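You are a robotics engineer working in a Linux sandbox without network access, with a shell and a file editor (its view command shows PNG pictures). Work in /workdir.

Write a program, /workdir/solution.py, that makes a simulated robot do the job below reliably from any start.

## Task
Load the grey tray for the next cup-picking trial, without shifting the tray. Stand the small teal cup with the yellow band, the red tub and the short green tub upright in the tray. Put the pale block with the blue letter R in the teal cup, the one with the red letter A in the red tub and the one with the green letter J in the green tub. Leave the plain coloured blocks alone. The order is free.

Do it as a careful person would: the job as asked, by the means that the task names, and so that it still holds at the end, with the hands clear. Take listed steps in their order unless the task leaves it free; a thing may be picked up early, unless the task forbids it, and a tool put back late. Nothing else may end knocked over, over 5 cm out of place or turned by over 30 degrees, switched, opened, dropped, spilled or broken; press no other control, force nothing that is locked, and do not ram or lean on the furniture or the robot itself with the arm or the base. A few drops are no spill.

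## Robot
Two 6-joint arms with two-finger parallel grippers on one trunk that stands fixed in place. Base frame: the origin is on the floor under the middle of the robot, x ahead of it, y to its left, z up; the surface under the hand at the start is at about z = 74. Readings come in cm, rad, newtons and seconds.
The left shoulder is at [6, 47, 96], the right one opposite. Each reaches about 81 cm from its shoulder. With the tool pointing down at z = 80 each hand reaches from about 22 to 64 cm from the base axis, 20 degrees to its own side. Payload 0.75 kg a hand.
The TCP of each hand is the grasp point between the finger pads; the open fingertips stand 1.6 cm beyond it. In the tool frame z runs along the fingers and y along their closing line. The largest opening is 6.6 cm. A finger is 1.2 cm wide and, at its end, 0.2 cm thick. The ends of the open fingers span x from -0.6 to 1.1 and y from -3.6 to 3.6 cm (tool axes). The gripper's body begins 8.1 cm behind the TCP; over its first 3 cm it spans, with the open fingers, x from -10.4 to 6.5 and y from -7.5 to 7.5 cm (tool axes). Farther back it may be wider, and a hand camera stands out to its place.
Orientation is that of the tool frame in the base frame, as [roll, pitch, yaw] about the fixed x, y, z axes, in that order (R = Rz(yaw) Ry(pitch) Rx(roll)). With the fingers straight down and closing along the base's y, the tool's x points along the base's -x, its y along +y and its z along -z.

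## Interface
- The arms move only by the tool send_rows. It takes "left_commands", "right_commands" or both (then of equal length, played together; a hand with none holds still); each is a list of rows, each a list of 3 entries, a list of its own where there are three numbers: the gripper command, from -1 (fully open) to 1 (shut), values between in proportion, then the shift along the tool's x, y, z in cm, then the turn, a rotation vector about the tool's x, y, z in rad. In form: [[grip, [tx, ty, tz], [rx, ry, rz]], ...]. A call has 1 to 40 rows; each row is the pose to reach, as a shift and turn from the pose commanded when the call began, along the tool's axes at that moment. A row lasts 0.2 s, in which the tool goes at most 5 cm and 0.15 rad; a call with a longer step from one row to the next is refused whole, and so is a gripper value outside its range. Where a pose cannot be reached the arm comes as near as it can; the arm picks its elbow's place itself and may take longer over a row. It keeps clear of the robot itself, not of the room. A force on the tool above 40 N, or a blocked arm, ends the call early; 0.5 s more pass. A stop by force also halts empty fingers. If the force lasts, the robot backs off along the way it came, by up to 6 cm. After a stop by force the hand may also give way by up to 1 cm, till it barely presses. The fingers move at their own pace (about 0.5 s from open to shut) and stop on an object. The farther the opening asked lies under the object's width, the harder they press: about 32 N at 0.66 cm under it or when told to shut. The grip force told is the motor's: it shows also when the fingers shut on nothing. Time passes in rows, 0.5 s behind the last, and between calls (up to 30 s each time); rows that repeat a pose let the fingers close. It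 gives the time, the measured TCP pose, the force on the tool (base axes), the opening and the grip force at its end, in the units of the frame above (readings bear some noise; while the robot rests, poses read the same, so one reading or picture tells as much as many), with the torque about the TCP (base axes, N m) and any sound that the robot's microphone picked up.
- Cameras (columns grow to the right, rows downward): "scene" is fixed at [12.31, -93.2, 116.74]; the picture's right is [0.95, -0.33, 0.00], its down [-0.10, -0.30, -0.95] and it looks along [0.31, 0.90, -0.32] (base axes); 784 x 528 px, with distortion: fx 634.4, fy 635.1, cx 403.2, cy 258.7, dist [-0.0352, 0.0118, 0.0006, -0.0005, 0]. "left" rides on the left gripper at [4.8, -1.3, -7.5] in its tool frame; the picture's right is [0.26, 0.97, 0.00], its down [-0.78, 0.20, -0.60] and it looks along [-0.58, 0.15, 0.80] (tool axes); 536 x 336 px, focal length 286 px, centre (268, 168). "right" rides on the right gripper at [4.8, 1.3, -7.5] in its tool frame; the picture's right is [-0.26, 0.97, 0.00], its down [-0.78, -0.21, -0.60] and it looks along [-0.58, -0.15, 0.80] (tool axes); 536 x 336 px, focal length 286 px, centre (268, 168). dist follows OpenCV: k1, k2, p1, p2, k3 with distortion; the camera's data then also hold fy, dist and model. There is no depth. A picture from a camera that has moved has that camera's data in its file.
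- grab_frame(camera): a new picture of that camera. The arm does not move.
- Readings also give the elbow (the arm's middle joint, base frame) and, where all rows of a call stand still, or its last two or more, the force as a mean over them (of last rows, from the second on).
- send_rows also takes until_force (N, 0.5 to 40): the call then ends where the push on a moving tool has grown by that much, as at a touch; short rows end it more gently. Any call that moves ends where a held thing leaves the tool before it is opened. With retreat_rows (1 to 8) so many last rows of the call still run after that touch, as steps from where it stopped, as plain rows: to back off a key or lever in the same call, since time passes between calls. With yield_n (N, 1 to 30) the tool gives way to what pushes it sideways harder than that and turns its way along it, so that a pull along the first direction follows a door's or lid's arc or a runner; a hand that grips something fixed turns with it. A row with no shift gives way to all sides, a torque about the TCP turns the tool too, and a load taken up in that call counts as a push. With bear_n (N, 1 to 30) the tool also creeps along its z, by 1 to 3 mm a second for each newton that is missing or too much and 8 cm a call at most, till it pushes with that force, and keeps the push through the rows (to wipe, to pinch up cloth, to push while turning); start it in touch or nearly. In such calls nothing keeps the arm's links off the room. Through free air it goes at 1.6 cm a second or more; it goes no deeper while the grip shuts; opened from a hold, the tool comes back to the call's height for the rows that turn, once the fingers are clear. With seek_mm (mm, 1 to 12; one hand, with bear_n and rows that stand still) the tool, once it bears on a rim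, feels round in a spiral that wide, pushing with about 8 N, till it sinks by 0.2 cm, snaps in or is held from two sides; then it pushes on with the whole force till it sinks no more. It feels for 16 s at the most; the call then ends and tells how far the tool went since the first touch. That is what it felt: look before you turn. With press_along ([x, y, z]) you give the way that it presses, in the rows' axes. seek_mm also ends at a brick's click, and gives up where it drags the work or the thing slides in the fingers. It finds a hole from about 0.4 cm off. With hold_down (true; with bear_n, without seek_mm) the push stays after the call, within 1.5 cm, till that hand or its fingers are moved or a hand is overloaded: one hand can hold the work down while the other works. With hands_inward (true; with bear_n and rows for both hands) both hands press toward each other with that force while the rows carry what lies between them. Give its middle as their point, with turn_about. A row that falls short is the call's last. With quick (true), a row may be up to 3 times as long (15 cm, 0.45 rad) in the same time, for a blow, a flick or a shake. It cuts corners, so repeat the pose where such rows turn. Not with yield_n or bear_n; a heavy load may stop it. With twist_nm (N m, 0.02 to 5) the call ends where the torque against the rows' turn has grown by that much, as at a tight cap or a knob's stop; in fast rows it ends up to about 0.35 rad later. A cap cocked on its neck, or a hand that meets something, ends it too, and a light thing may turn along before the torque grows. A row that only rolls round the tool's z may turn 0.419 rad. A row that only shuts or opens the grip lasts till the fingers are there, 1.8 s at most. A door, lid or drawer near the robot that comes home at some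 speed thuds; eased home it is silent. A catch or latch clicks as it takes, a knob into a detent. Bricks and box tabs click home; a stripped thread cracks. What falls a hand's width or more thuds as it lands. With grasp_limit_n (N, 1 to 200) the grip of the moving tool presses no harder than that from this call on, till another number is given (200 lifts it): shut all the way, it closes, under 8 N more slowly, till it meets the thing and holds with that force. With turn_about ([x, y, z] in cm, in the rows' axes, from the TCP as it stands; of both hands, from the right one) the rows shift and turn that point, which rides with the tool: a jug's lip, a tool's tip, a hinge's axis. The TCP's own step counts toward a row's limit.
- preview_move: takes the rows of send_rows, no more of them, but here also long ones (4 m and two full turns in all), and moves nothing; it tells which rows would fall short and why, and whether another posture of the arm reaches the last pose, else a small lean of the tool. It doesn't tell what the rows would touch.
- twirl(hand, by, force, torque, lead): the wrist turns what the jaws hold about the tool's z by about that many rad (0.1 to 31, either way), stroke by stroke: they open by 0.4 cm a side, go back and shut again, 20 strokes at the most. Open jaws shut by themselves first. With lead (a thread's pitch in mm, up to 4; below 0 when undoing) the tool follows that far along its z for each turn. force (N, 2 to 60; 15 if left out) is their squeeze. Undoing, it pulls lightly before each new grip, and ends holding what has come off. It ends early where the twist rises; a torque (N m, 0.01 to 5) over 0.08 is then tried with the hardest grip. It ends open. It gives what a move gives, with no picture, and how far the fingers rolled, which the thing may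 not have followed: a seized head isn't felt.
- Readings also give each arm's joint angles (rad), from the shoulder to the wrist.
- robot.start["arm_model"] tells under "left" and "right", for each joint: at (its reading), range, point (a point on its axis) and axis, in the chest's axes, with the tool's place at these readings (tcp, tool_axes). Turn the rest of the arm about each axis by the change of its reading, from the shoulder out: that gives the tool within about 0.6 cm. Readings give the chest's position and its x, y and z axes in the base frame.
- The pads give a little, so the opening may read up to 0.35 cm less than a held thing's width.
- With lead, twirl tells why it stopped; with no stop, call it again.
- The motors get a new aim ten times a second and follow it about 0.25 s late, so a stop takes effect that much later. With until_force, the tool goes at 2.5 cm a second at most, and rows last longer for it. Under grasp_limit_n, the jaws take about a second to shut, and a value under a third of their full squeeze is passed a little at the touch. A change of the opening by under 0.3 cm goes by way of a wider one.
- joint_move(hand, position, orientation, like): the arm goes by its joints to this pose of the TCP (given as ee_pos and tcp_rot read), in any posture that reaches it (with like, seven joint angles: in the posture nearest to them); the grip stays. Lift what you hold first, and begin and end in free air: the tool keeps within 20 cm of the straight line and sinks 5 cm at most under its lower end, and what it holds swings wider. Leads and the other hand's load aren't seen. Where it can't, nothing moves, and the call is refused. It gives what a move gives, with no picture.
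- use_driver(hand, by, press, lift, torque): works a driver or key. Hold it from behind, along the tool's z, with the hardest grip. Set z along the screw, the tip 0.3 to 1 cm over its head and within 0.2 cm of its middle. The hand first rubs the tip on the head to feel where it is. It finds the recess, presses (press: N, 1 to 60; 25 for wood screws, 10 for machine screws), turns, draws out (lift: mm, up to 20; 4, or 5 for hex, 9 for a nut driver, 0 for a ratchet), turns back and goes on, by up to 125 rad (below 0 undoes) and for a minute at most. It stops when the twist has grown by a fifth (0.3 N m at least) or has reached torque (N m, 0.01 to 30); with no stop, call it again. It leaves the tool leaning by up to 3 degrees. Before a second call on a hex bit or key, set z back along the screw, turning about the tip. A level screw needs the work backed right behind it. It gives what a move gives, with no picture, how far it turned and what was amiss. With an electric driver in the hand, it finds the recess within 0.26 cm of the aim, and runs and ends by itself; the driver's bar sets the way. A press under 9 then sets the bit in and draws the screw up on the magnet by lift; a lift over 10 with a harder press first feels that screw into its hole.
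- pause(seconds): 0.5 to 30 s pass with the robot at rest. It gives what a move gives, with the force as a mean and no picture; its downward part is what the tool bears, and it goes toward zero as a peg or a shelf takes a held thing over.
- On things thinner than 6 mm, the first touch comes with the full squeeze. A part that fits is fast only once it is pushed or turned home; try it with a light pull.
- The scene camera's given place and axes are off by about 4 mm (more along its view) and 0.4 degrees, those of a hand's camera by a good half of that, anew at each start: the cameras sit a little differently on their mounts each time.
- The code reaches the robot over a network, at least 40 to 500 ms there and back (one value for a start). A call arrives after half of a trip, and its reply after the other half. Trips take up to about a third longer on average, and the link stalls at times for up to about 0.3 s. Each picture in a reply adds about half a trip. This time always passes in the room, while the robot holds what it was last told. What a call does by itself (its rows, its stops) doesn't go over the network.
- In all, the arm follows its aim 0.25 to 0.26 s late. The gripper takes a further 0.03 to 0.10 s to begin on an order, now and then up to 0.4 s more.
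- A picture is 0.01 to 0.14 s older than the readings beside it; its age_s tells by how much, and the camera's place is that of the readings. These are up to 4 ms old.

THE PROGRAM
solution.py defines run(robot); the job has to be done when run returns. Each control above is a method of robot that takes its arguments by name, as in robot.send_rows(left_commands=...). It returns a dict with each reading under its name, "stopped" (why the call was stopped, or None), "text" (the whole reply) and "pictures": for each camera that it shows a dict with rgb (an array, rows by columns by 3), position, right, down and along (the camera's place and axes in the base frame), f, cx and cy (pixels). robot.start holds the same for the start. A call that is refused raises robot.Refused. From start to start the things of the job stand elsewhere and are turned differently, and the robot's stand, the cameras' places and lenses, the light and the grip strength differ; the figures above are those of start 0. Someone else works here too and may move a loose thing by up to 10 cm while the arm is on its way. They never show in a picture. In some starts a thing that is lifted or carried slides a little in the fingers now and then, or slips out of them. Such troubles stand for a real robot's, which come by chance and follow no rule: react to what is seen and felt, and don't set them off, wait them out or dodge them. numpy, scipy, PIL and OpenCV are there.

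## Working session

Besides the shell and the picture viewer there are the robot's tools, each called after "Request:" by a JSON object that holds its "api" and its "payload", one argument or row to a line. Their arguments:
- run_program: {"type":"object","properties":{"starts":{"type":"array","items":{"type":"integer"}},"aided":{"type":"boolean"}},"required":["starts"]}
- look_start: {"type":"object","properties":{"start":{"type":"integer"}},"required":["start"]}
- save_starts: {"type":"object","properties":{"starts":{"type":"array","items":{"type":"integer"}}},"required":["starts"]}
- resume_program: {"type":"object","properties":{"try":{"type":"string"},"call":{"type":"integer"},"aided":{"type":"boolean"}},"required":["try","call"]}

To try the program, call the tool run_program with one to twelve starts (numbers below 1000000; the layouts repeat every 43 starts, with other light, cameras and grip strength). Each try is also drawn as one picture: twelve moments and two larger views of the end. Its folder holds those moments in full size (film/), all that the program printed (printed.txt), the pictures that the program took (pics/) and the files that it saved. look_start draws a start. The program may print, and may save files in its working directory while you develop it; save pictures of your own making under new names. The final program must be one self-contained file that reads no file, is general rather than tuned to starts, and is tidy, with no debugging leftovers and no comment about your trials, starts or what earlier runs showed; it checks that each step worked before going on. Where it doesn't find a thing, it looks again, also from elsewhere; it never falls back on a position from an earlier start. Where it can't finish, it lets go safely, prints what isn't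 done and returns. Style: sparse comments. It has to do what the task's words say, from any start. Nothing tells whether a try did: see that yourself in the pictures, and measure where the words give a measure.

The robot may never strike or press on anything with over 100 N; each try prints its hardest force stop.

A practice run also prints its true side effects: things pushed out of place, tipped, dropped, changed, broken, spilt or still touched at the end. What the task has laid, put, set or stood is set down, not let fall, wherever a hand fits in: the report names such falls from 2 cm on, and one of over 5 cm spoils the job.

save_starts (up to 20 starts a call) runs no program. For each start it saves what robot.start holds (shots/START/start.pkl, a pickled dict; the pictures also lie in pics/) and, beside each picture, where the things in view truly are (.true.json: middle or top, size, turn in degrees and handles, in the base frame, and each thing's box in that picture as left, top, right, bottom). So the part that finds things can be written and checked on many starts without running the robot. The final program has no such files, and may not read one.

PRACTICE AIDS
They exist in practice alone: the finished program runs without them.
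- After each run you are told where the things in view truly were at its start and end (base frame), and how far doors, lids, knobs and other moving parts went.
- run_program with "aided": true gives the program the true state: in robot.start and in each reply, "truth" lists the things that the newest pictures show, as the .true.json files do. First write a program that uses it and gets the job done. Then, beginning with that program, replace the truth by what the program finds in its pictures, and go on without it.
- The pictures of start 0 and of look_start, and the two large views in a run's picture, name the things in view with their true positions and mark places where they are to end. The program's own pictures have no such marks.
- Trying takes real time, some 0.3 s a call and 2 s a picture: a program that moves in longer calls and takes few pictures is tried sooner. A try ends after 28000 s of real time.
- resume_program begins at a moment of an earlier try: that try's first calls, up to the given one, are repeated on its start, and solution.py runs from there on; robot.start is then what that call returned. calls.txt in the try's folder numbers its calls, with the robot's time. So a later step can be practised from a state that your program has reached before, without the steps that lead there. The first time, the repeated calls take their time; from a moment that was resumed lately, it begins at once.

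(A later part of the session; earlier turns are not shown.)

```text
3 [('red tub', 0.81), ('teal cup', 0.78), ('green tub', 0.68), ('block A', 0.65), ('block R', 0.45), ('block J', 0.52)] 94 13.4
   block A   left  cost 0.27 lean 0 side 0.0 from [32.27 -2.11] to [48.88 20.66] pick -1.29 put -0.63 in 0.0
   red tub   left  cost 1.21 lean 0.65 side 3.2 from [48.88 20.66] to [51.6 -2.7] pick 0.00 put -0.94  0.1
   block R   right cost 0.77 lean 0.15 side 0.0 from [ 26.68 -25.57] to [ 62.67 -33.81] pick 1.57 put 0.31 in 0.0
   teal cup  right cost 0.08 lean 0.2 side -3.2 from [ 62.67 -33.81] to [ 51.6  -15.45] pick 0.31 put 0.63  0.1
   block J   right cost 0.01 lean 0 side 0.0 from [ 28.   -15.26] to [ 45.56 -35.95] pick 0.70 put 0.31 in 0.0
   green tub right cost 0.48 lean 0.35 side -3.2 from [ 45.56 -35.95] to [ 62.6 -19.7] pick -0.31 put 0.94  0.1
4 [('red tub', 0.76), ('teal cup', 0.69), ('green tub', 0.75), ('block A', 0.66), ('block R', 0.53), ('block J', 0.48)] 138 13.3
   block A   left  cost 0.05 lean 0 side 0.0 from [28.25 15.18] to [45.33 19.5 ] pick -1.66 put -0.63 in 0.0
   red tub   left  cost 0.29 lean 0.35 side 3.2 from [45.33 19.5 ] to [47.2  0.4] pick -0.63 put -0.94  0.1
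   block R   right cost 0.58 lean -0.15 side 0.0 from [ 23.07 -12.07] to [ 36.14 -43.7 ] pick -0.30 put 0.00 in 0.0
   teal cup  right cost 0.01 lean 0 side 3.2 from [ 36.14 -43.7 ] to [ 47.2 -10.6] pick 0.00 put 0.63  0.0
   block J   right cost 0.01 lean 0 side 0.0 from [ 29.39 -17.09] to [ 34.06 -27.19] pick 0.47 put 0.63 in 0.0
   green tub right cost 0.71 lean 0.35 side 3.2 from [ 34.06 -27.19] to [ 55.7 -10.6] pick 1.26 put 0.94  0.1
5 [('red tub', 0.77), ('teal cup', 0.79), ('green tub', 0.79), ('block A', 0.64), ('block R', 0.44), ('block J', 0.57)] 111 12.6
   block A   left  cost 0.00 lean 0 side 0.0 from [37.66  7.07] to [40.91 16.94] pick -0.81 put -0.63 in 0.0
   red tub   left  cost 1.50 lean 0.65 side -3.2 from [40.91 16.94] to [50.77 -5.72] pick -1.26 put -0.63  0.1
   block R   right cost 0.01 lean 0 side 0.0 from [ 35.55 -16.8 ] to [ 50.17 -37.5 ] pick 0.61 put 0.31 in 0.0
   teal cup  right cost 0.01 lean 0 side -3.2 from [ 50.17 -37.5 ] to [ 52.16 -16.63] pick 0.31 put 0.94  0.1
   block J   right cost 0.34 lean 0 side 0.0 from [23.66 -3.09] to [ 31.6 -33.4] pick 3.09 put 0.63 in 0.0
   green tub right cost 1.12 lean 0.5 side 3.2 from [ 31.6 -33.4] to [ 60.6  -15.56] pick 1.26 put 0.94  0.1
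6 [('red tub', 0.7), ('teal cup', 0.76), ('green tub', 0.59), ('block A', 0.51), ('block R', 0.38), ('block J', 0.33)] 125 16.1
   block A   left  cost 0.41 lean 0 side 0.0 from [24.93 -2.57] to [37.04 16.87] pick 3.05 put -0.63 in 0.0
   red tub   left  cost 1.58 lean 0.65 side 3.2 from [37.04 16.87] to [ 42.4 -12. ] pick 0.00 put -1.26  0.2
   block R   right cost 0.19 lean 0 side 0.0 from [ 25.73 -16.23] to [ 42.13 -48.98] pick 2.41 put 0.00 in 0.1
   teal cup  right cost 0.00 lean 0 side -3.2 from [ 42.13 -48.98] to [ 42.4  -24.75] pick 0.00 put 0.63  0.2
   block J   right cost 0.65 lean 0 side 0.0 from [ 31.34 -23.93] to [ 30.54 -46.1 ] pick 2.62 put 0.00 in 0.0
   green tub right cost 0.00 lean 0 side 3.2 from [ 30.54 -46.1 ] to [ 53.4  -24.75] pick 0.00 put 0.31  0.1
7 [('red tub', 0.82), ('teal cup', 0.78), ('green tub', 0.81), ('block A', 0.64), ('block R', 0.51), ('block J', 0.66)] 127 15.9
   block A   left  cost 0.00 lean 0 side 0.0 from [29.43  7.92] to [42.97 11.09] pick -1.11 put -0.63 in 0.0
   red tub   left  cost 0.36 lean 0.35 side -3.2 from [42.97 11.09] to [45.8 -2.7] pick -0.63 put -0.63  0.1
   block R   right cost 0.60 lean -0.15 side 0.0 from [ 24.16 -19.11] to [ 34.13 -41.07] pick -0.52 put 0.00 in 0.0
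   teal cup  right cost 0.00 lean 0 side -3.2 from [ 34.13 -41.07] to [ 45.8 -19.7] pick 0.31 put 0.63  0.1
   block J   right cost 0.58 lean -0.15 side 0.0 from [24.39  1.32] to [ 21.78 -34.9 ] pick -0.04 put 0.00 in 0.0
   green tub right cost 0.14 lean 0 side 3.2 from [ 21.78 -34.9 ] to [ 45.8 -11.2] pick 1.26 put 0.94  0.0
8 [('red tub', 0.73), ('teal cup', 0.75), ('green tub', 0.78), ('block A', 0.74), ('block R', 0.54), ('block J', 0.53)] 124 13.7
   block A   left  cost 0.83 lean -0.15 side 0.0 from [22.89 -5.13] to [39.1  12.69] pick -0.19 put -0.63 in 0.0
   red tub   right cost 1.08 lean 0.65 side -3.2 from [39.1  12.69] to [58.  -7.5] pick 1.26 put 0.94  0.1
   block R   right cost 0.03 lean 0 side 0.0 from [ 31.68 -11.65] to [ 58.73 -50.13] pick 0.36 put 0.00 in 0.0
   teal cup  right cost 0.00 lean 0 side -3.2 from [ 58.73 -50.13] to [ 47.   -20.25] pick 0.00 put 0.63  0.1
   block J   right cost 0.13 lean 0 side 0.0 from [34.89 -5.54] to [ 25.91 -29.26] pick 1.05 put 0.63 in 0.0
   green tub right cost 0.02 lean 0 side -3.2 from [ 25.91 -29.26] to [ 47.   -11.75] pick 0.63 put 0.63  0.1
9 [('red tub', 0.77), ('teal cup', 0.8), ('green tub', 0.75), ('block A', 0.55), ('block R', 0.38), ('block J', 0.45)] 141 13.5
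   block A   left  cost 0.01 lean 0 side 0.0 from [29.07  3.89] to [42.1  12.33] pick -0.92 put -0.63 in 0.0
   red tub   left  cost 0.23 lean 0.2 side -3.2 from [42.1  12.33] to [43.78 -1.17] pick -0.63 put -0.31  0.1
   block R   right cost 0.48 lean -0.15 side 0.0 from [ 24.75 -21.61] to [ 53.04 -35.1 ] pick 0.22 put 0.31 in 0.0
   teal cup  right cost 0.00 lean 0 side -3.2 from [ 53.04 -35.1 ] to [ 43.62 -12.17] pick 0.31 put 0.94  0.1
   block J   right cost 1.07 lean -0.15 side 0.0 from [23.13 -7.47] to [ 27.   -38.04] pick 0.49 put 0.31 in 0.0
   green tub right cost 0.42 lean 0.2 side 3.2 from [ 27.   -38.04] to [ 52.12 -12.3 ] pick 1.57 put 0.94  0.1
10 [('red tub', 0.77), ('teal cup', 0.81), ('green tub', 0.74), ('block A', 0.83), ('block R', 0.66), ('block J', 0.67)] 107 12.7
   block A   left  cost 0.76 lean 0.15 side 0.0 from [26.23 -7.75] to [40.5   9.81] pick -1.98 put -0.94 in 0.0
   red tub   right cost 0.73 lean 0.5 side -3.2 from [40.5   9.81] to [ 57.8  -12.25] pick 1.26 put 0.63  0.1
   block R   right cost 0.65 lean 0 side 0.0 from [ 37.02 -11.57] to [ 58.17 -43.31] pick 2.97 put 0.00 in 0.0
   teal cup  right cost 0.00 lean 0 side 3.2 from [ 58.17 -43.31] to [ 46.8  -12.25] pick 0.00 put 0.63  0.1
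   block J   right cost 0.01 lean 0 side 0.0 from [ 27.66 -22.89] to [ 34.   -45.43] pick 0.59 put 0.00 in 0.1
   green tub right cost 0.00 lean 0 side 3.2 from [ 34.   -45.43] to [ 52.3  -20.75] pick 0.00 put 0.31  0.1
11 [('red tub', 0.82), ('teal cup', 0.83), ('green tub', 0.81), ('block A', 0.78), ('block R', 0.52), ('block J', 0.54)] 136 14.1
   block A   left  cost 0.02 lean 0 side 0.0 from [35.41 11.11] to [43.7  12.27] pick -1.31 put -0.63 in 0.0
   red tub   left  cost 1.01 lean 0.5 side 3.2 from [43.7  12.27] to [51.7 -2.1] pick -0.31 put -1.26  0.1
   block R   right cost 0.02 lean 0 side 0.0 from [ 26.59 -18.57] to [ 56.47 -40.21] pick 0.52 put 0.31 in 0.0
   teal cup  right cost 0.00 lean 0 side -3.2 from [ 56.47 -40.21] to [ 51.7 -19.1] pick 0.31 put 0.63  0.1
   block J   right cost 0.00 lean 0 side 0.0 from [38.75 -9.57] to [ 38.93 -24.31] pick 0.79 put 0.63 in 0.0
   green tub right cost 0.55 lean 0.2 side 3.2 from [ 38.93 -24.31] to [ 51.7 -10.6] pick 0.63 put 1.26  0.1
```

View /workdir/pics/p0.png

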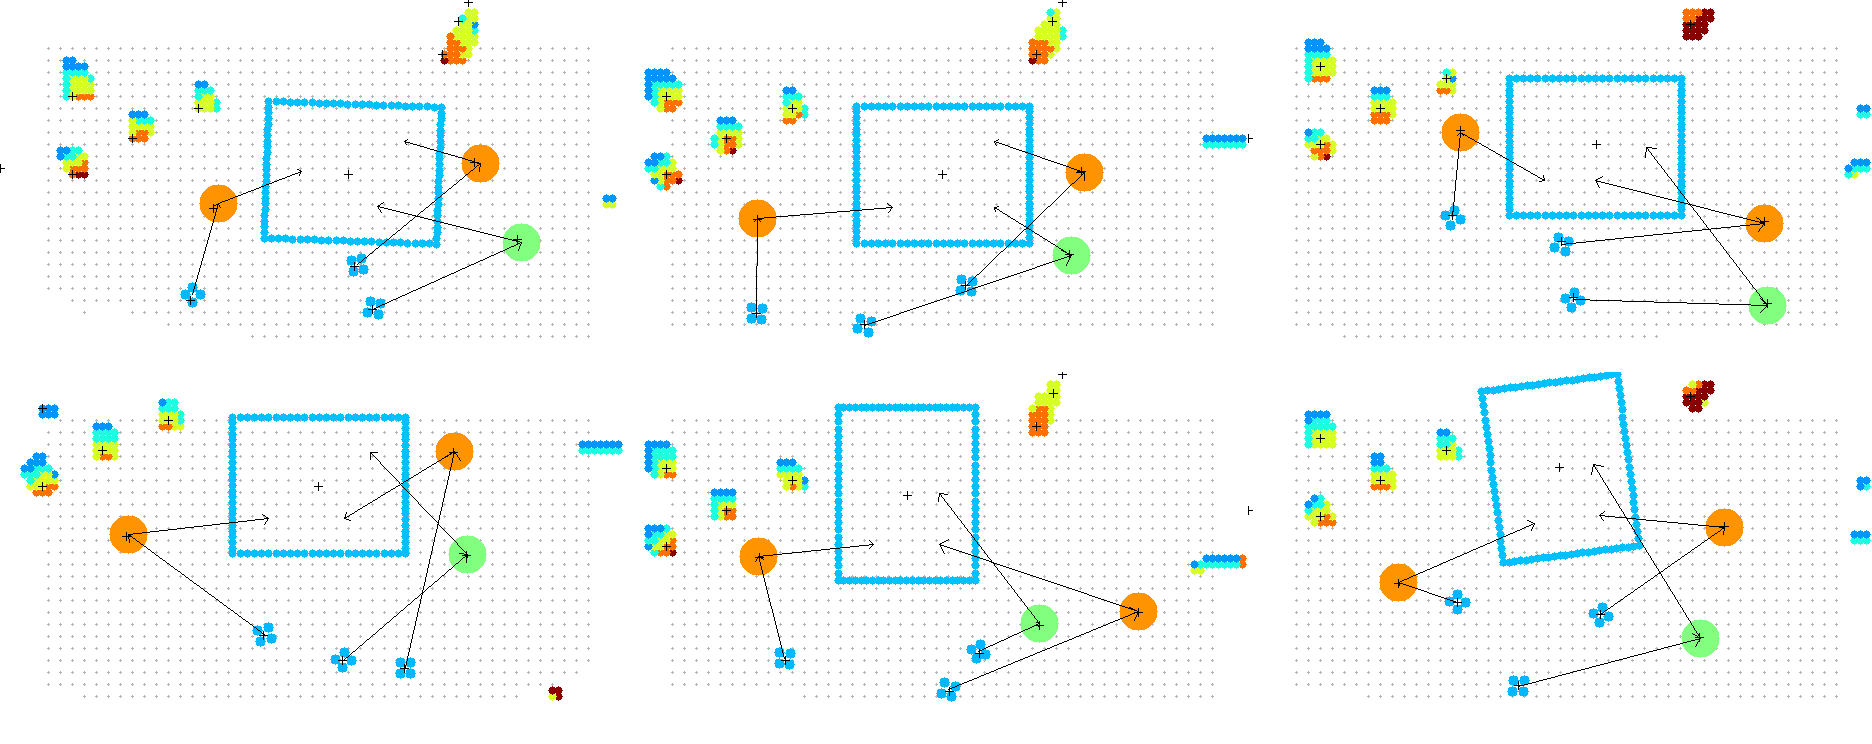

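Request:
{"api": "run_program", "payload": {
  "starts": [0,2,5],
  "aided": true
}}

```text
start 0: the program crashed; ended at 2 s after 1 calls; force stops 0; side effects: none; picture: runs/009_start0/film.png
truly, at the start (base frame, cm): green bean tub middle [36.1, -44.3, 76.8], turned 100.0 degrees; grey tray top [47.0, -16.0, 74.3], turned -90.0 degrees; letter block middle [24.5, -20.1, 75.7], turned 170.0 degrees; small cup middle [49.0, -37.1, 78.0], turned 24.0 degrees; letter block middle [31.6, -17.1, 75.7], turned 102.0 degrees; red tomato tub middle [41.3, 6.4, 78.0], turned -179.0 degrees; letter block middle [25.9, 10.2, 75.7], turned 136.0 degrees; grey tray middle [47.0, -16.0, 75.7], turned -90.0 degrees; yellow wooden block middle [58.0, 9.0, 76.0], turned -76.0 degrees; blue wooden block middle [53.0, 20.0, 76.0], turned -93.0 degrees; green wooden block middle [47.0, 30.0, 76.0], turned -59.0 degrees
truly, at the end (base frame, cm): green bean tub middle [36.1, -44.3, 76.8], turned 100.0 degrees; grey tray top [47.0, -16.0, 74.3], turned -90.0 degrees; letter block middle [24.5, -20.1, 75.7], turned 170.0 degrees; small cup middle [49.0, -37.1, 78.0], turned 24.0 degrees; letter block middle [31.6, -17.1, 75.7], turned 102.0 degrees; red tomato tub middle [41.3, 6.4, 78.0], turned -179.0 degrees; letter block middle [25.9, 10.2, 75.7], turned 136.0 degrees; grey tray middle [47.0, -16.0, 75.7], turned -90.0 degrees; yellow wooden block middle [58.0, 9.0, 76.0], turned -76.0 degrees; blue wooden block middle [53.0, 20.0, 76.0], turned -93.0 degrees; green wooden block middle [47.0, 30.0, 76.0], turned -59.0 degrees
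Traceback (most recent call last):
  File "solution.py", line 1034, in run
    try: _run(R)
         ~~~~^^^
  File "solution.py", line 985, in run
    job.work()
    ~~~~~~~~^^
  File "solution.py", line 970, in work
    self.survey(surveys - 1)
    ~~~~~~~~~~~^^^^^^^^^^^^^
  File "solution.py", line 773, in survey
    views = [view for arm in self.arms for view in self.tour(arm, jitter)]
                                                   ~~~~~~~~~^^^^^^^^^^^^^
  File "solution.py", line 766, in tour
    self.use(arm)
    ~~~~~~~~^^^^^
  File "solution.py", line 762, in use
    self.park(self.arms[arm is self.arms[0]])
    ~~~~~~~~~^^^^^^^^^^^^^^^^^^^^^^^^^^^^^^^^
  File "solution.py", line 759, in park
    arm.travel(home)
    ~~~~~~~~~~^^^^^^
  File "solution.py", line 219, in travel
    self.move(*([pose] if near else [rise, sink, pose]), retries=3)
    ~~~~~~~~~^^^^^^^^^^^^^^^^^^^^^^^^^^^^^^^^^^^^^^^^^^^^^^^^^^^^^^
  File "solution.py", line 190, in move
    stopped = self.send(path[:30])
  File "solution.py", line 171, in send
    reply = self.robot.send_rows(**{self.name + "_commands": rows}, **options)
  File "solution.py", line 1013, in send
    P(f"{r['time']:6.1f} {h[0]} n{len(k[h+'_commands']):2d} {np.array(r[h+'_ee_pos'])} gap {r[h+'_finger_gap']} F{np.array(r[h+'_contact_force'])}",r['stopped'] or '',tr(r))
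    ~^^^^^^^^^^^^^^^^^^^^^^^^^^^^^^^^^^^^^^^^^^^^^^^^^^^^^^^^^^^^^^^^^^^^^^^^^^^^^^^^^^^^^^^^^^^^^^^^^^^^^^^^^^^^^^^^^^^^^^^^^^^^^^^^^^^^^^^^^^^^^^^^^^^^^^^^^^^^^^^^^^^^^^^^
  File "solution.py", line 995, in P
    def P(*a): print(*a,file=out); out.flush()
               ~~~~~^^^^^^^^^^^^^
TypeError: run.<locals>.pr() got an unexpected keyword argument 'file'

During handling of the above exception, another exception occurred:

Traceback (most recent call last):
  File "solution.py", line 1036, in run
    P('cpu',_tm.process_time())
    ~^^^^^^^^^^^^^^^^^^^^^^^^^^
  File "solution.py", line 995, in P
    def P(*a): print(*a,file=out); out.flush()
               ~~~~~^^^^^^^^^^^^^
TypeError: run.<locals>.pr() got an unexpected keyword argument 'file'

start 2: the program crashed; ended at 2 s after 1 calls; force stops 0; side effects: none; picture: runs/009_start2/film.png
truly, at the start (base frame, cm): green bean tub middle [25.5, -44.6, 76.8], turned -68.0 degrees; grey tray top [52.0, -16.0, 74.3], turned -90.0 degrees; letter block middle [26.5, -12.2, 75.7], turned -146.0 degrees; small cup middle [39.1, -44.0, 78.0], turned -60.0 degrees; letter block middle [35.7, -10.3, 75.7], turned -110.0 degrees; red tomato tub middle [54.2, 6.6, 78.0], turned -141.0 degrees; letter block middle [40.1, 7.9, 75.7], turned -149.0 degrees; grey tray middle [52.0, -16.0, 75.7], turned -90.0 degrees; yellow wooden block middle [63.0, 9.0, 76.0], turned -76.0 degrees; blue wooden block middle [58.0, 20.0, 76.0], turned -93.0 degrees; green wooden block middle [52.0, 30.0, 76.0], turned -59.0 degrees
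truly, at the end (base frame, cm): green bean tub middle [25.5, -44.6, 76.8], turned -68.0 degrees; grey tray top [52.0, -16.0, 74.3], turned -90.0 degrees; letter block middle [26.5, -12.2, 75.7], turned -146.0 degrees; small cup middle [39.1, -44.0, 78.0], turned -60.0 degrees; letter block middle [35.7, -10.3, 75.7], turned -110.0 degrees; red tomato tub middle [54.2, 6.6, 78.0], turned -141.0 degrees; letter block middle [40.1, 7.9, 75.7], turned -149.0 degrees; grey tray middle [52.0, -16.0, 75.7], turned -90.0 degrees; yellow wooden block middle [63.0, 9.0, 76.0], turned -76.0 degrees; blue wooden block middle [58.0, 20.0, 76.0], turned -93.0 degrees; green wooden block middle [52.0, 30.0, 76.0], turned -59.0 degrees
Traceback (most recent call last):
  File "solution.py", line 1034, in run
    try: _run(R)
         ~~~~^^^
  File "solution.py", line 985, in run
    job.work()
    ~~~~~~~~^^
  File "solution.py", line 970, in work
    self.survey(surveys - 1)
    ~~~~~~~~~~~^^^^^^^^^^^^^
  File "solution.py", line 773, in survey
    views = [view for arm in self.arms for view in self.tour(arm, jitter)]
                                                   ~~~~~~~~~^^^^^^^^^^^^^
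  File "solution.py", line 766, in tour
    self.use(arm)
    ~~~~~~~~^^^^^
  File "solution.py", line 762, in use
    self.park(self.arms[arm is self.arms[0]])
    ~~~~~~~~~^^^^^^^^^^^^^^^^^^^^^^^^^^^^^^^^
  File "solution.py", line 759, in park
    arm.travel(home)
    ~~~~~~~~~~^^^^^^
  File "solution.py", line 219, in travel
    self.move(*([pose] if near else [rise, sink, pose]), retries=3)
    ~~~~~~~~~^^^^^^^^^^^^^^^^^^^^^^^^^^^^^^^^^^^^^^^^^^^^^^^^^^^^^^
  File "solution.py", line 190, in move
    stopped = self.send(path[:30])
  File "solution.py", line 171, in send
    reply = self.robot.send_rows(**{self.name + "_commands": rows}, **options)
  File "solution.py", line 1013, in send
    P(f"{r['time']:6.1f} {h[0]} n{len(k[h+'_commands']):2d} {np.array(r[h+'_ee_pos'])} gap {r[h+'_finger_gap']} F{np.array(r[h+'_contact_force'])}",r['stopped'] or '',tr(r))
    ~^^^^^^^^^^^^^^^^^^^^^^^^^^^^^^^^^^^^^^^^^^^^^^^^^^^^^^^^^^^^^^^^^^^^^^^^^^^^^^^^^^^^^^^^^^^^^^^^^^^^^^^^^^^^^^^^^^^^^^^^^^^^^^^^^^^^^^^^^^^^^^^^^^^^^^^^^^^^^^^^^^^^^^^^
  File "solution.py", line 995, in P
    def P(*a): print(*a,file=out); out.flush()
               ~~~~~^^^^^^^^^^^^^
TypeError: run.<locals>.pr() got an unexpected keyword argument 'file'

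During handling of the above exception, another exception occurred:

Traceback (most recent call last):
  File "solution.py", line 1036, in run
    P('cpu',_tm.process_time())
    ~^^^^^^^^^^^^^^^^^^^^^^^^^^
  File "solution.py", line 995, in P
    def P(*a): print(*a,file=out); out.flush()
               ~~~~~^^^^^^^^^^^^^
TypeError: run.<locals>.pr() got an unexpected keyword argument 'file'

start 5: the program crashed; ended at 2 s after 1 calls; force stops 0; side effects: none; picture: runs/009_start5/film.png
truly, at the start (base frame, cm): green bean tub middle [31.7, -33.3, 76.8], turned 124.0 degrees; grey tray top [60.1, -9.9, 74.3], turned -172.0 degrees; letter block middle [23.7, -3.1, 75.7], turned 87.0 degrees; small cup middle [50.3, -37.4, 78.0], turned 64.0 degrees; letter block middle [35.6, -16.7, 75.7], turned -144.0 degrees; red tomato tub middle [40.8, 17.0, 78.0], turned -150.0 degrees; letter block middle [37.6, 7.1, 75.7], turned -46.0 degrees; yellow wooden block middle [63.0, 9.0, 76.0], turned -76.0 degrees; blue wooden block middle [58.0, 20.0, 76.0], turned -93.0 degrees; grey tray middle [60.1, -9.9, 75.7], turned -172.0 degrees; green wooden block middle [52.0, 30.0, 76.0], turned -59.0 degrees
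truly, at the end (base frame, cm): green bean tub middle [31.7, -33.3, 76.8], turned 124.0 degrees; grey tray top [60.1, -9.9, 74.3], turned -172.0 degrees; letter block middle [23.7, -3.1, 75.7], turned 87.0 degrees; small cup middle [50.3, -37.4, 78.0], turned 64.0 degrees; letter block middle [35.6, -16.7, 75.7], turned -144.0 degrees; red tomato tub middle [40.8, 17.0, 78.0], turned -150.0 degrees; letter block middle [37.6, 7.1, 75.7], turned -46.0 degrees; yellow wooden block middle [63.0, 9.0, 76.0], turned -76.0 degrees; blue wooden block middle [58.0, 20.0, 76.0], turned -93.0 degrees; grey tray middle [60.1, -9.9, 75.7], turned -172.0 degrees; green wooden block middle [52.0, 30.0, 76.0], turned -59.0 degrees
Traceback (most recent call last):
  File "solution.py", line 1034, in run
    try: _run(R)
         ~~~~^^^
  File "solution.py", line 985, in run
    job.work()
    ~~~~~~~~^^
  File "solution.py", line 970, in work
    self.survey(surveys - 1)
    ~~~~~~~~~~~^^^^^^^^^^^^^
  File "solution.py", line 773, in survey
    views = [view for arm in self.arms for view in self.tour(arm, jitter)]
                                                   ~~~~~~~~~^^^^^^^^^^^^^
  File "solution.py", line 766, in tour
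    self.use(arm)
    ~~~~~~~~^^^^^
  File "solution.py", line 762, in use
    self.park(self.arms[arm is self.arms[0]])
    ~~~~~~~~~^^^^^^^^^^^^^^^^^^^^^^^^^^^^^^^^
  File "solution.py", line 759, in park
    arm.travel(home)
    ~~~~~~~~~~^^^^^^
  File "solution.py", line 219, in travel
    self.move(*([pose] if near else [rise, sink, pose]), retries=3)
    ~~~~~~~~~^^^^^^^^^^^^^^^^^^^^^^^^^^^^^^^^^^^^^^^^^^^^^^^^^^^^^^
  File "solution.py", line 190, in move
    stopped = self.send(path[:30])
  File "solution.py", line 171, in send
    reply = self.robot.send_rows(**{self.name + "_commands": rows}, **options)
  File "solution.py", line 1013, in send
    P(f"{r['time']:6.1f} {h[0]} n{len(k[h+'_commands']):2d} {np.array(r[h+'_ee_pos'])} gap {r[h+'_finger_gap']} F{np.array(r[h+'_contact_force'])}",r['stopped'] or '',tr(r))
    ~^^^^^^^^^^^^^^^^^^^^^^^^^^^^^^^^^^^^^^^^^^^^^^^^^^^^^^^^^^^^^^^^^^^^^^^^^^^^^^^^^^^^^^^^^^^^^^^^^^^^^^^^^^^^^^^^^^^^^^^^^^^^^^^^^^^^^^^^^^^^^^^^^^^^^^^^^^^^^^^^^^^^^^^^
  File "solution.py", line 995, in P
    def P(*a): print(*a,file=out); out.flush()
               ~~~~~^^^^^^^^^^^^^
TypeError: run.<locals>.pr() got an unexpected keyword argument 'file'

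During handling of the above exception, another exception occurred:

Traceback (most recent call last):
  File "solution.py", line 1036, in run
    P('cpu',_tm.process_time())
    ~^^^^^^^^^^^^^^^^^^^^^^^^^^
  File "solution.py", line 995, in P
    def P(*a): print(*a,file=out); out.flush()
               ~~~~~^^^^^^^^^^^^^
TypeError: run.<locals>.pr() got an unexpected keyword argument 'file'
```

```bash
cd /workdir; ls; ls src dev; wc -l src/*.py; cat dev/build.sh; cat dev/dbg.py
```

```text
dev
pics
runs
shots
solution.py
src
start0
dev:
anchor.py
ba.py
ba2.py
build.sh
common.py
data.py
dbg.py
e1.py
e10.py
e11.py
e12.py
e13.py
e14.py
e15.py
e16.py
e17.py
e18.py
e19.py
e2.py
e20.py
e21.py
e3.py
e4.py
e5.py
e6.py
e7.py
e8.py
e9.py
kin.py
kin2.py
tools_dump.py
x1.py
x2.py
x3.py

src:
a_head.py
b_arm.py
c_view.py
d_things.py
e_table.py
f_plan.py
g_job.py
   68 src/a_head.py
  153 src/b_arm.py
  141 src/c_view.py
  163 src/d_things.py
   95 src/e_table.py
  116 src/f_plan.py
  250 src/g_job.py
  986 total
#!/bin/bash
# build.sh [extra file]: joins the parts into ../solution.py
cd /workdir/src; cat [a-y]_*.py "$@" > ../solution.py


# ---- development logging ----
import pickle as _pk, time as _tm
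_LOG=[]; _run=run
def run(robot):
    np.set_printoptions(precision=2,suppress=True,linewidth=200)
    out=open('trace.txt','w'); last={}
    def P(*a): print(*a,file=out); out.flush()
    g=globals(); import builtins
    def pr(*a): builtins.print(*a); P('>>',*a)
    g['print']=pr
    sr,gf=robot.send_rows,robot.grab_frame
    state={'t':0}
    def tr(r):
        s=[]
        for t in r.get('truth') or []:
            if 'centre' not in t: continue
            c=np.array(t['centre']); L=last.setdefault(t['name'],[])
            if not any(np.linalg.norm(c-o[0])<0.15 and abs(t.get('tilt',0)-o[1])<2 for o in L):
                if L: s.append(f"{t['name'][:9]} {t['centre']} y{t.get('yaw')} t{t.get('tilt')}")
                if t['name']!='letter block': L.clear()
                L.append((c,t.get('tilt',0)))
        return ' | '.join(s)
    def send(**k):
        r=sr(**k); h=[x for x in k if x.endswith('_commands')][0][:-9]; state['t']=r['time']
        P(f"{r['time']:6.1f} {h[0]} n{len(k[h+'_commands']):2d} {np.array(r[h+'_ee_pos'])} gap {r[h+'_finger_gap']} F{np.array(r[h+'_contact_force'])}",r['stopped'] or '',tr(r))
        return r
    def grab(camera):
        r=gf(camera=camera); state['truth']=r.get('truth'); P('       picture',len(_LOG),tr(r)); return r
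    class R:
        start=robot.start; Refused=robot.Refused
        send_rows=staticmethod(send); grab_frame=staticmethod(grab)
    vi=View.__init__
    def init(self,arm,picture=None):
        vi(self,arm,picture); _LOG.append(('survey' if not arm.errors.any() else 'look',arm.name,arm.gap,self.picture,state.get('truth'))); state[arm.name]=arm
    View.__init__=init
    st=Arm.settle
    def settle(self,pose,*a):
        e0=(self.pose-pose)[:3]; m=st(self,pose,*a); P('       settle',e0,'->',(self.pose-pose)[:3]); return m
    Arm.settle=settle
    ob=Table.observe
    def observe(self,views,wanted=None,held=None):
        f=ob(self,views,wanted,held)
        if wanted is not None and wanted.place is not None: P('       saw' if f else '       MISSED',wanted.name,wanted.place,wanted.fit_upright(views,wanted.place[None]),[wanted.shows_block(v) for v in views] if isinstance(wanted,Cup) else '')
        return f
    Table.observe=observe
    try: _run(R)
    finally:
        P('cpu',_tm.process_time())
        _pk.dump(dict(log=_LOG,err=[state[n].errors for n in ('left','right')],start=robot.start),open('log.pkl','wb'))
```

```bash
cd /workdir; cat src/a_head.py src/b_arm.py src/c_view.py
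```

```text
"""Stand three cups in the grey tray, each with its letter block inside. Lengths in cm, angles in rad."""
from functools import cached_property
from itertools import permutations, product

import cv2
import numpy as np
from scipy import ndimage
from scipy.optimize import least_squares
from scipy.spatial.distance import cdist
from scipy.spatial.transform import Rotation

TABLE = 74.0
LOOK_Z, TRAVEL_Z = 86.0, 87.5
PLATFORM = 18.0, 83.0  # front edge and top of what the arms stand on
SHARED = np.array([28.0, 0, 77.4, 0])  # a place that both arms reach with ease
DIP = 1.5  # how far the fingertips fit into a cup with a block between them
EASY = 4.0
MAX_GAP = 6.6
UP = np.array([0.0, 0, 1, 0, 0, 0])
WORK_AREA = np.array([[14.0, -62.0], [76.0, 42.0]])
WOOD = np.array([200.0, 168.0, 112.0])
DOWN = np.diag([-1.0, 1.0, -1.0])


class Trouble(Exception):
    """A step did not go as planned."""


def rot(axis, angle):
    """Rotation matrices about axis 0, 1 or 2."""
    angle = np.asarray(angle, float)
    i, j = (axis + 1) % 3, (axis + 2) % 3
    R = np.zeros(angle.shape + (3, 3))
    R[..., axis, axis] = 1
    R[..., i, i] = R[..., j, j] = np.cos(angle)
    R[..., j, i], R[..., i, j] = np.sin(angle), -np.sin(angle)
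    return R


def wrap(angle):
    return (angle + np.pi) % (2 * np.pi) - np.pi


def frame(pose):
    """Place and axes of the tool for poses (x, y, z, heading, lean, side lean)."""
    pose = np.asarray(pose, float)
    return pose[..., :3], rot(2, pose[..., 3]) @ rot(1, -pose[..., 4]) @ rot(0, pose[..., 5]) @ DOWN


def ramp(value, low, high):
    return np.clip((value - low) / (high - low), 0, 1)


def grid(*axes):
    return np.stack(np.meshgrid(*axes, indexing="ij"), -1).reshape(-1, len(axes)).astype(float)


def ring(radius, z, count):
    turn = np.arange(count) * 2 * np.pi / count
    return np.stack([radius * np.cos(turn), radius * np.sin(turn), np.full(count, z)], -1)


def outline(half_x, half_y, z, count, span=1.0):
    """Points on the four sides of a rectangle."""
    along = np.linspace(-span, span, count)
    return np.r_[grid([-half_x, half_x], along * half_y, [z]), grid(along * half_x, [-half_y, half_y], [z])]


class Arm:
    """One arm: kinematics, the errors of its readings, and moves that allow for sag and friction."""

    PLAY = np.array([0.002, 0.015, 0.006, 0.002, 0.0025, 0.004])
    LOW = np.array([-2.9, -1.4, 0.33, -2.6, 0.2, -2.85])
    HIGH = np.array([2.9, 1.38, 2.8, 2.6, 2.08, 2.85])

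    def __init__(self, robot, name):
        self.robot, self.name, self.side = robot, name, 1 if name == "left" else -1
        model = robot.start["arm_model"][name]
        points = np.array([model["point"][k] for k in (1, 3, 5)] + [model["tcp"]])
        self.shoulder = points[0] + robot.start["chest position"]
        self.links = np.linalg.norm(np.diff(points, axis=0), axis=1)
        self.errors = np.zeros(15)
        self.balance = np.ones(3)
        self.play = np.zeros(6)
        self.opening = MAX_GAP
        self.read(robot.start)
        p, R = self.forward(self.joints)
        eye, axes = camera_frame(robot.start["pictures"][name])
        self.mount = R.T @ (eye - p), R.T @ axes

    def forward(self, q):
        upper, fore, hand = self.links
        swing, elbow = rot(2, q[..., 0]), rot(1, q[..., 1] + q[..., 2])
        wrist = upper * (swing @ rot(1, q[..., 1]))[..., 2] + fore * (swing @ elbow)[..., 2]
        R = swing @ elbow @ rot(2, q[..., 3]) @ rot(1, q[..., 4]) @ rot(2, q[..., 5])
        return self.shoulder + wrist + hand * R[..., 2], R

    def inverse(self, p, R, least_bend=0.0):
        upper, fore, hand = self.links
        w = p - hand * R[..., 2] - self.shoulder
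        swing = np.arctan2(w[..., 1], w[..., 0])
        bend = np.arccos(np.clip(((w * w).sum(-1) - upper ** 2 - fore ** 2) / (2 * upper * fore), -1, 1))
        bend = np.maximum(bend, least_bend)
        lift = np.arctan2(np.hypot(w[..., 0], w[..., 1]), w[..., 2])
        lift = lift - np.arctan2(fore * np.sin(bend), upper + fore * np.cos(bend))
        M = rot(1, -lift - bend) @ rot(2, -swing) @ R
        return np.stack([swing, lift, bend, np.arctan2(M[..., 1, 2], M[..., 0, 2]),
                         np.arccos(np.clip(M[..., 2, 2], -1, 1)), np.arctan2(M[..., 2, 1], -M[..., 2, 0])], -1)

    def tool(self, q):
        """Where the tool truly is at these joint readings."""
        p, R = self.forward(q + self.errors[:6])
        return p + self.errors[6:9], R

    def camera(self, q):
        p, R = self.tool(q)
        twist = Rotation.from_rotvec(self.errors[12:]).as_matrix()
        return p + R @ (self.mount[0] + self.errors[9:12]), R @ twist @ self.mount[1]

    def joints_for(self, poses):
        p, R = frame(poses)
        return self.inverse(p - self.errors[6:9], R, self.LOW[2] - 0.03) - self.errors[:6]

    def strain(self, poses):
        """A cost that grows toward the joints' limits and the robot's own body, and is endless beyond them."""
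        q = self.joints_for(poses)
        room = np.minimum(q - self.LOW, self.HIGH - q).min(-1)
        cost = 3 * ramp(room, 0.35, 0) ** 2 + 0.1 * q[..., 5] ** 2 + ramp(poses[..., 0], 22, 18)
        return np.where((room > 0) & (poses[..., 0] > 17) & (np.abs(poses[..., 1]) < 62), cost, np.inf)

    def bearing(self, xy):
        return np.arctan2(xy[..., 1] - self.shoulder[1], xy[..., 0] - self.shoulder[0])

    def unwound(self, poses):
        """The same poses, each heading counted from the way the arm points."""
        poses = np.array(poses, float)
        bearing = self.bearing(poses)
        poses[..., 3] = bearing + wrap(poses[..., 3] - bearing)
        return poses

    @property
    def pose(self):
        p, R = self.tool(self.joints)
        heading, pitch, side = Rotation.from_matrix(R @ DOWN).as_euler("ZYX")
        return self.unwound([*p, heading, -pitch, side])

    def read(self, reply):
        R = Rotation.from_euler("xyz", reply[self.name + "_tcp_rot"]).as_matrix()
        self.joints = self.inverse(np.array(reply[self.name + "_ee_pos"], float), R)
        self.gap = reply[self.name + "_finger_gap"]

    @staticmethod
    def sag(q):
        upper, fore = np.sin(q[..., 1]), np.sin(q[..., 1] + q[..., 2])
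        lag = np.zeros(q.shape)
        lag[..., 1], lag[..., 2] = -0.020 * upper - 0.0125 * fore, -0.0073 * fore
        return lag

    def send(self, path, **options):
        """Play joint readings as rows, each joint led by its sag and by the play of its friction."""
        play, last, aims = self.play, self.joints, []
        for q in path:
            play = np.clip(play + 6 * (q - last), -self.PLAY, self.PLAY)
            aims.append(q + self.sag(q) + play)
            last = q
        p0, R0 = self.forward(self.joints + self.sag(self.joints) + self.play)
        p, R = self.forward(np.array(aims))
        turns = Rotation.from_matrix(R0.T @ R).as_rotvec()
        grip = float(np.clip(1 - 2 * self.opening / MAX_GAP, -1, 1))
        rows = [[grip, shift.tolist(), turn.tolist()] for shift, turn in zip((p - p0) @ R0, turns)]
        reply = self.robot.send_rows(**{self.name + "_commands": rows}, **options)
        self.read(reply)
        self.play = np.clip(aims[-1] - self.joints - self.sag(self.joints), -self.PLAY, self.PLAY)
        if reply["stopped"]:
            self.play = np.zeros(6)
        return reply["stopped"]

    def move(self, *poses, speed=3.5, retries=0):
        """Go through the poses in straight lines, at a speed in cm a row. Friction alone can stop it: hence retries."""
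        knots = np.array([self.pose] + [self.unwound(pose) for pose in poses])
        steps = np.diff(knots, axis=0)
        rows = np.maximum(np.linalg.norm(steps[:, :3], axis=1) / speed, np.linalg.norm(steps[:, 3:], axis=1) / 0.11)
        marks = np.r_[0, np.cumsum(rows + 1e-6)]
        count = int(np.ceil(marks[-1])) + 2
        pace = np.minimum(np.minimum(np.arange(1, count + 1), np.arange(count, 0, -1)), 3.0)
        along = np.cumsum(pace) / pace.sum() * marks[-1]
        path = self.joints_for(np.stack([np.interp(along, marks, knot) for knot in knots.T], -1))
        path = np.r_[path, path[-1:]]
        while len(path):
            stopped = self.send(path[:30])
            if not stopped:
                path = path[30:]
            elif "force" in stopped and retries:
                retries -= 1
                path = path[np.linalg.norm(path - self.joints, axis=1).argmin():]
            else:
                raise Trouble(f"the {self.name} hand was stopped: {stopped}")

    def settle(self, pose, tolerance=0.15, tries=3):
        """Work off what sag and friction have left over. Returns the miss that remains."""
        miss = np.linalg.norm((self.pose - pose)[:3])
        for _ in range(tries):
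            if miss < tolerance:
                break
            if self.send([self.joints_for(pose)] * 2):
                raise Trouble(f"the {self.name} hand was stopped")
            miss = np.linalg.norm((self.pose - pose)[:3])
        return miss

    def grip(self, opening, rows=3):
        self.opening = opening
        self.send([self.joints] * rows)

    def travel(self, pose):
        """Go to the pose with the fingertips above everything on the table."""
        here, height = self.pose, min(max(self.pose[2], pose[2], TRAVEL_Z), TRAVEL_Z + 2)
        rise, sink = here + UP * max(height - here[2], 0), pose + UP * max(height - pose[2], 0)
        near = np.linalg.norm((here - pose)[:2]) < 6 and here[2] > LOOK_Z - 1
        self.move(*([pose] if near else [rise, sink, pose]), retries=3)


def camera_frame(picture):
    u, _, vt = np.linalg.svd(np.array([picture[k] for k in ("right", "down", "along")], float).T)
    return np.array(picture["position"], float), u @ vt


class View:
    """A new picture of an arm's camera, with its pose and a mask of what the hand leaves clear."""

    FINGER = np.array([(x, y, z) for z, xs, ys in ((1.6, (-0.1, 0.7), (0, 0.3)), (-3.8, (-2.6, 1.8), (0.7, 3.2)),
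                                                   (-6, (-2.6, 2.6), (0.6, 2.7))) for x in xs for y in ys])

    def __init__(self, arm, picture=None):
        self.arm, self.gap = arm, arm.gap
        self.picture = picture or arm.robot.grab_frame(camera=arm.name)["pictures"][arm.name]
        self.rgb = np.asarray(self.picture["rgb"])
        eye, axes = camera_frame(self.picture)
        R = axes @ arm.mount[1].T
        self.joints = arm.inverse(eye - R @ arm.mount[0], R)
        self.place()

    def place(self):
        self.eye, self.axes = self.arm.camera(self.joints)

    def project(self, points):
        c = ((points - self.eye) @ self.axes).astype(np.float32)
        scale = self.picture["f"] / np.maximum(c[..., 2], 0.3)
        return c[..., 0] * scale + (self.picture["cx"] - 0.5), c[..., 1] * scale + (self.picture["cy"] - 0.5)

    def sample(self, image, points):
        return cv2.remap(image, *self.project(points), cv2.INTER_LINEAR)

    def hide(self, corners):
        """Mask the convex body with these corners."""
        outline = cv2.convexHull(np.stack(self.project(corners), -1).astype(np.int32))
        cv2.fillConvexPoly(self.maps[3], outline, 0)
        cv2.polylines(self.maps[3], [outline], True, 0, 9)

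    @cached_property
    def maps(self):
        """Red less green, green less blue, log whiteness, and the mask."""
        r, g, b = cv2.split(cv2.GaussianBlur(self.rgb * self.arm.balance, (0, 0), 0.5).astype(np.float32))
        total = r + g + b + 10
        self.maps = [(r - g) / total, (g - b) / total, np.log(np.minimum(np.minimum(r, g), b) + 20), np.ones_like(r)]
        p, R = self.arm.tool(self.joints)
        for side in (-1, 1):
            self.hide(p + (self.FINGER + [0, self.gap / 2, 0]) * [1, side, 1] @ R.T)
        return self.maps

    def colours(self, points):
        """The maps at these points; the mask comes as a weight that fades with distance."""
        pixels = self.project(points)
        u, w, white, clear = (cv2.remap(image, *pixels, cv2.INTER_LINEAR) for image in self.maps)
        return u, w, white, clear * 900 / (600 + ((points - self.eye) ** 2).sum(-1))


def plane(xs, ys, z):
    x, y = np.meshgrid(xs, ys, indexing="ij")
    return np.stack([x, y, np.full(x.shape, z)], -1)


def rough_wood(rgb):
    smooth = cv2.GaussianBlur(rgb.astype(np.float32), (0, 0), 1.5) + 3
    a, b = np.log(smooth[..., 0] / smooth[..., 1]), np.log(smooth[..., 1] / smooth[..., 2])
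    wood = (a > 0.03) & (a < 0.45) & (b > 0.15) & (b < 0.85) & (smooth[..., 1] > 60)
    if wood.sum() < 500:
        return wood
    return ((abs(a - np.median(a[wood])) < 0.13) & (abs(b - np.median(b[wood])) < 0.22)
            & (smooth[..., 1] > 0.55 * np.median(smooth[..., 1][wood])))


def grain(view, scale=11, half=28):
    """Features of the wood grain, found in a view from above: rays, places and descriptors."""
    middle = view.eye + view.axes[:, 2] * (TABLE - view.eye[2]) / view.axes[2, 2]
    ticks = np.arange(-half, half, 1 / scale)
    points = plane(middle[0] + ticks, middle[1] + ticks, TABLE)
    wood = cv2.morphologyEx(rough_wood(view.rgb).astype(np.uint8), cv2.MORPH_CLOSE, np.ones((3, 3)))
    wood = view.sample(cv2.erode(wood, np.ones((9, 9)), borderValue=0), points)
    wood[np.linalg.norm(points - view.eye, axis=-1) > 58] = 0
    grey = view.sample(view.rgb.astype(np.float32) @ np.float32([0.2, 0.4, 0.4]), points) * wood
    mean = cv2.GaussianBlur(grey, (0, 0), 9) / (cv2.GaussianBlur(wood.astype(np.float32), (0, 0), 9) + 1e-3)
    detail = np.clip(128 + 700.0 * wood * (grey / (mean + 1) - 1), 0, 255).astype(np.uint8)
    sift = cv2.SIFT_create(1500, contrastThreshold=0.015, edgeThreshold=25)
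    keys, descriptors = sift.detectAndCompute(detail, cv2.erode(wood, np.ones((5, 5))))
    if len(keys) < 20:
        return None
    places = middle[:2] - half + (np.array([key.pt[::-1] for key in keys]) - 0.25) / scale
    rays = (np.c_[places, np.full(len(places), TABLE)] - view.eye) @ view.axes
    return rays / rays[:, 2:], places, descriptors / np.linalg.norm(descriptors, axis=1, keepdims=True)


def match(first, second, gate):
    """Pairs of rays that show the same spots of grain."""
    unlike = np.where(cdist(first[1], second[1]) < gate, 1 - first[2] @ second[2].T, 1.0)
    two = np.partition(unlike, 1, axis=1)
    i = np.flatnonzero(two[:, 0] < 0.66 * two[:, 1])
    j = unlike[i].argmin(1)
    if len(i) < 12:
        return None
    _, fits = cv2.findHomography(first[1][i], second[1][j], cv2.RANSAC, 0.15)
    keep = np.random.default_rng(0).permutation(np.flatnonzero(fits))[:60]
    return (first[0][i[keep]], second[0][j[keep]]) if len(keep) >= 12 else None


def calibrate(arms, views):
    """Fit the arms' reading errors so that the grain of the table falls together in all views."""
    spread = np.r_[0.02, 0.008, 0.008, 0.06, 0.06, 0.06, [0.3] * 3, [0.25] * 3, [0.005] * 3]
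    ties = np.zeros(len(views))
    for gate in (11, 3):
        features = [grain(view) for view in views]
        pairs = [(i, j, match(features[i], features[j], gate))
                 for i in range(len(views)) for j in range(i) if features[i] and features[j]]
        pairs = [(i, j, rays) for i, j, rays in pairs if rays]
        if not pairs:
            break
        index = np.concatenate([np.tile([i, j], (len(rays[0]), 1)) for i, j, rays in pairs])
        rays = np.concatenate([np.stack(rays, 1) for _, _, rays in pairs])

        def misfit(x):
            for arm, errors in zip(arms, x.reshape(len(arms), -1)):
                arm.errors = errors * spread
            for view in views:
                view.place()
            eyes = np.array([view.eye for view in views])[index]
            ways = np.einsum("nkij,nkj->nki", np.array([view.axes for view in views])[index], rays)
            depth = (TABLE - eyes[..., 2:]) / ways[..., 2:]
            spots = (eyes + ways * depth)[..., :2]
            return (spots[:, 0] - spots[:, 1]) * 280 / np.linalg.norm(depth, axis=1)

        x = np.concatenate([arm.errors / spread for arm in arms])
        for tolerance in (30, 8, 3, 1.5, 1, 1, 1):
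            miss = misfit(x)
            weight = 0.3 / (1 + (miss * miss).sum(1, keepdims=True) / tolerance ** 2)
            x = least_squares(lambda y: np.r_[(misfit(y) * weight).ravel(), y], x, method="lm", max_nfev=70).x
        good = np.linalg.norm(misfit(x), axis=1) < 1.5
        ties = np.bincount(index[good].ravel(), minlength=len(views))
    for arm in arms:
        wood = np.concatenate([view.rgb[rough_wood(view.rgb)] for view in views if view.arm is arm])
        arm.balance = WOOD / np.median(wood, axis=0)
    return ties
```

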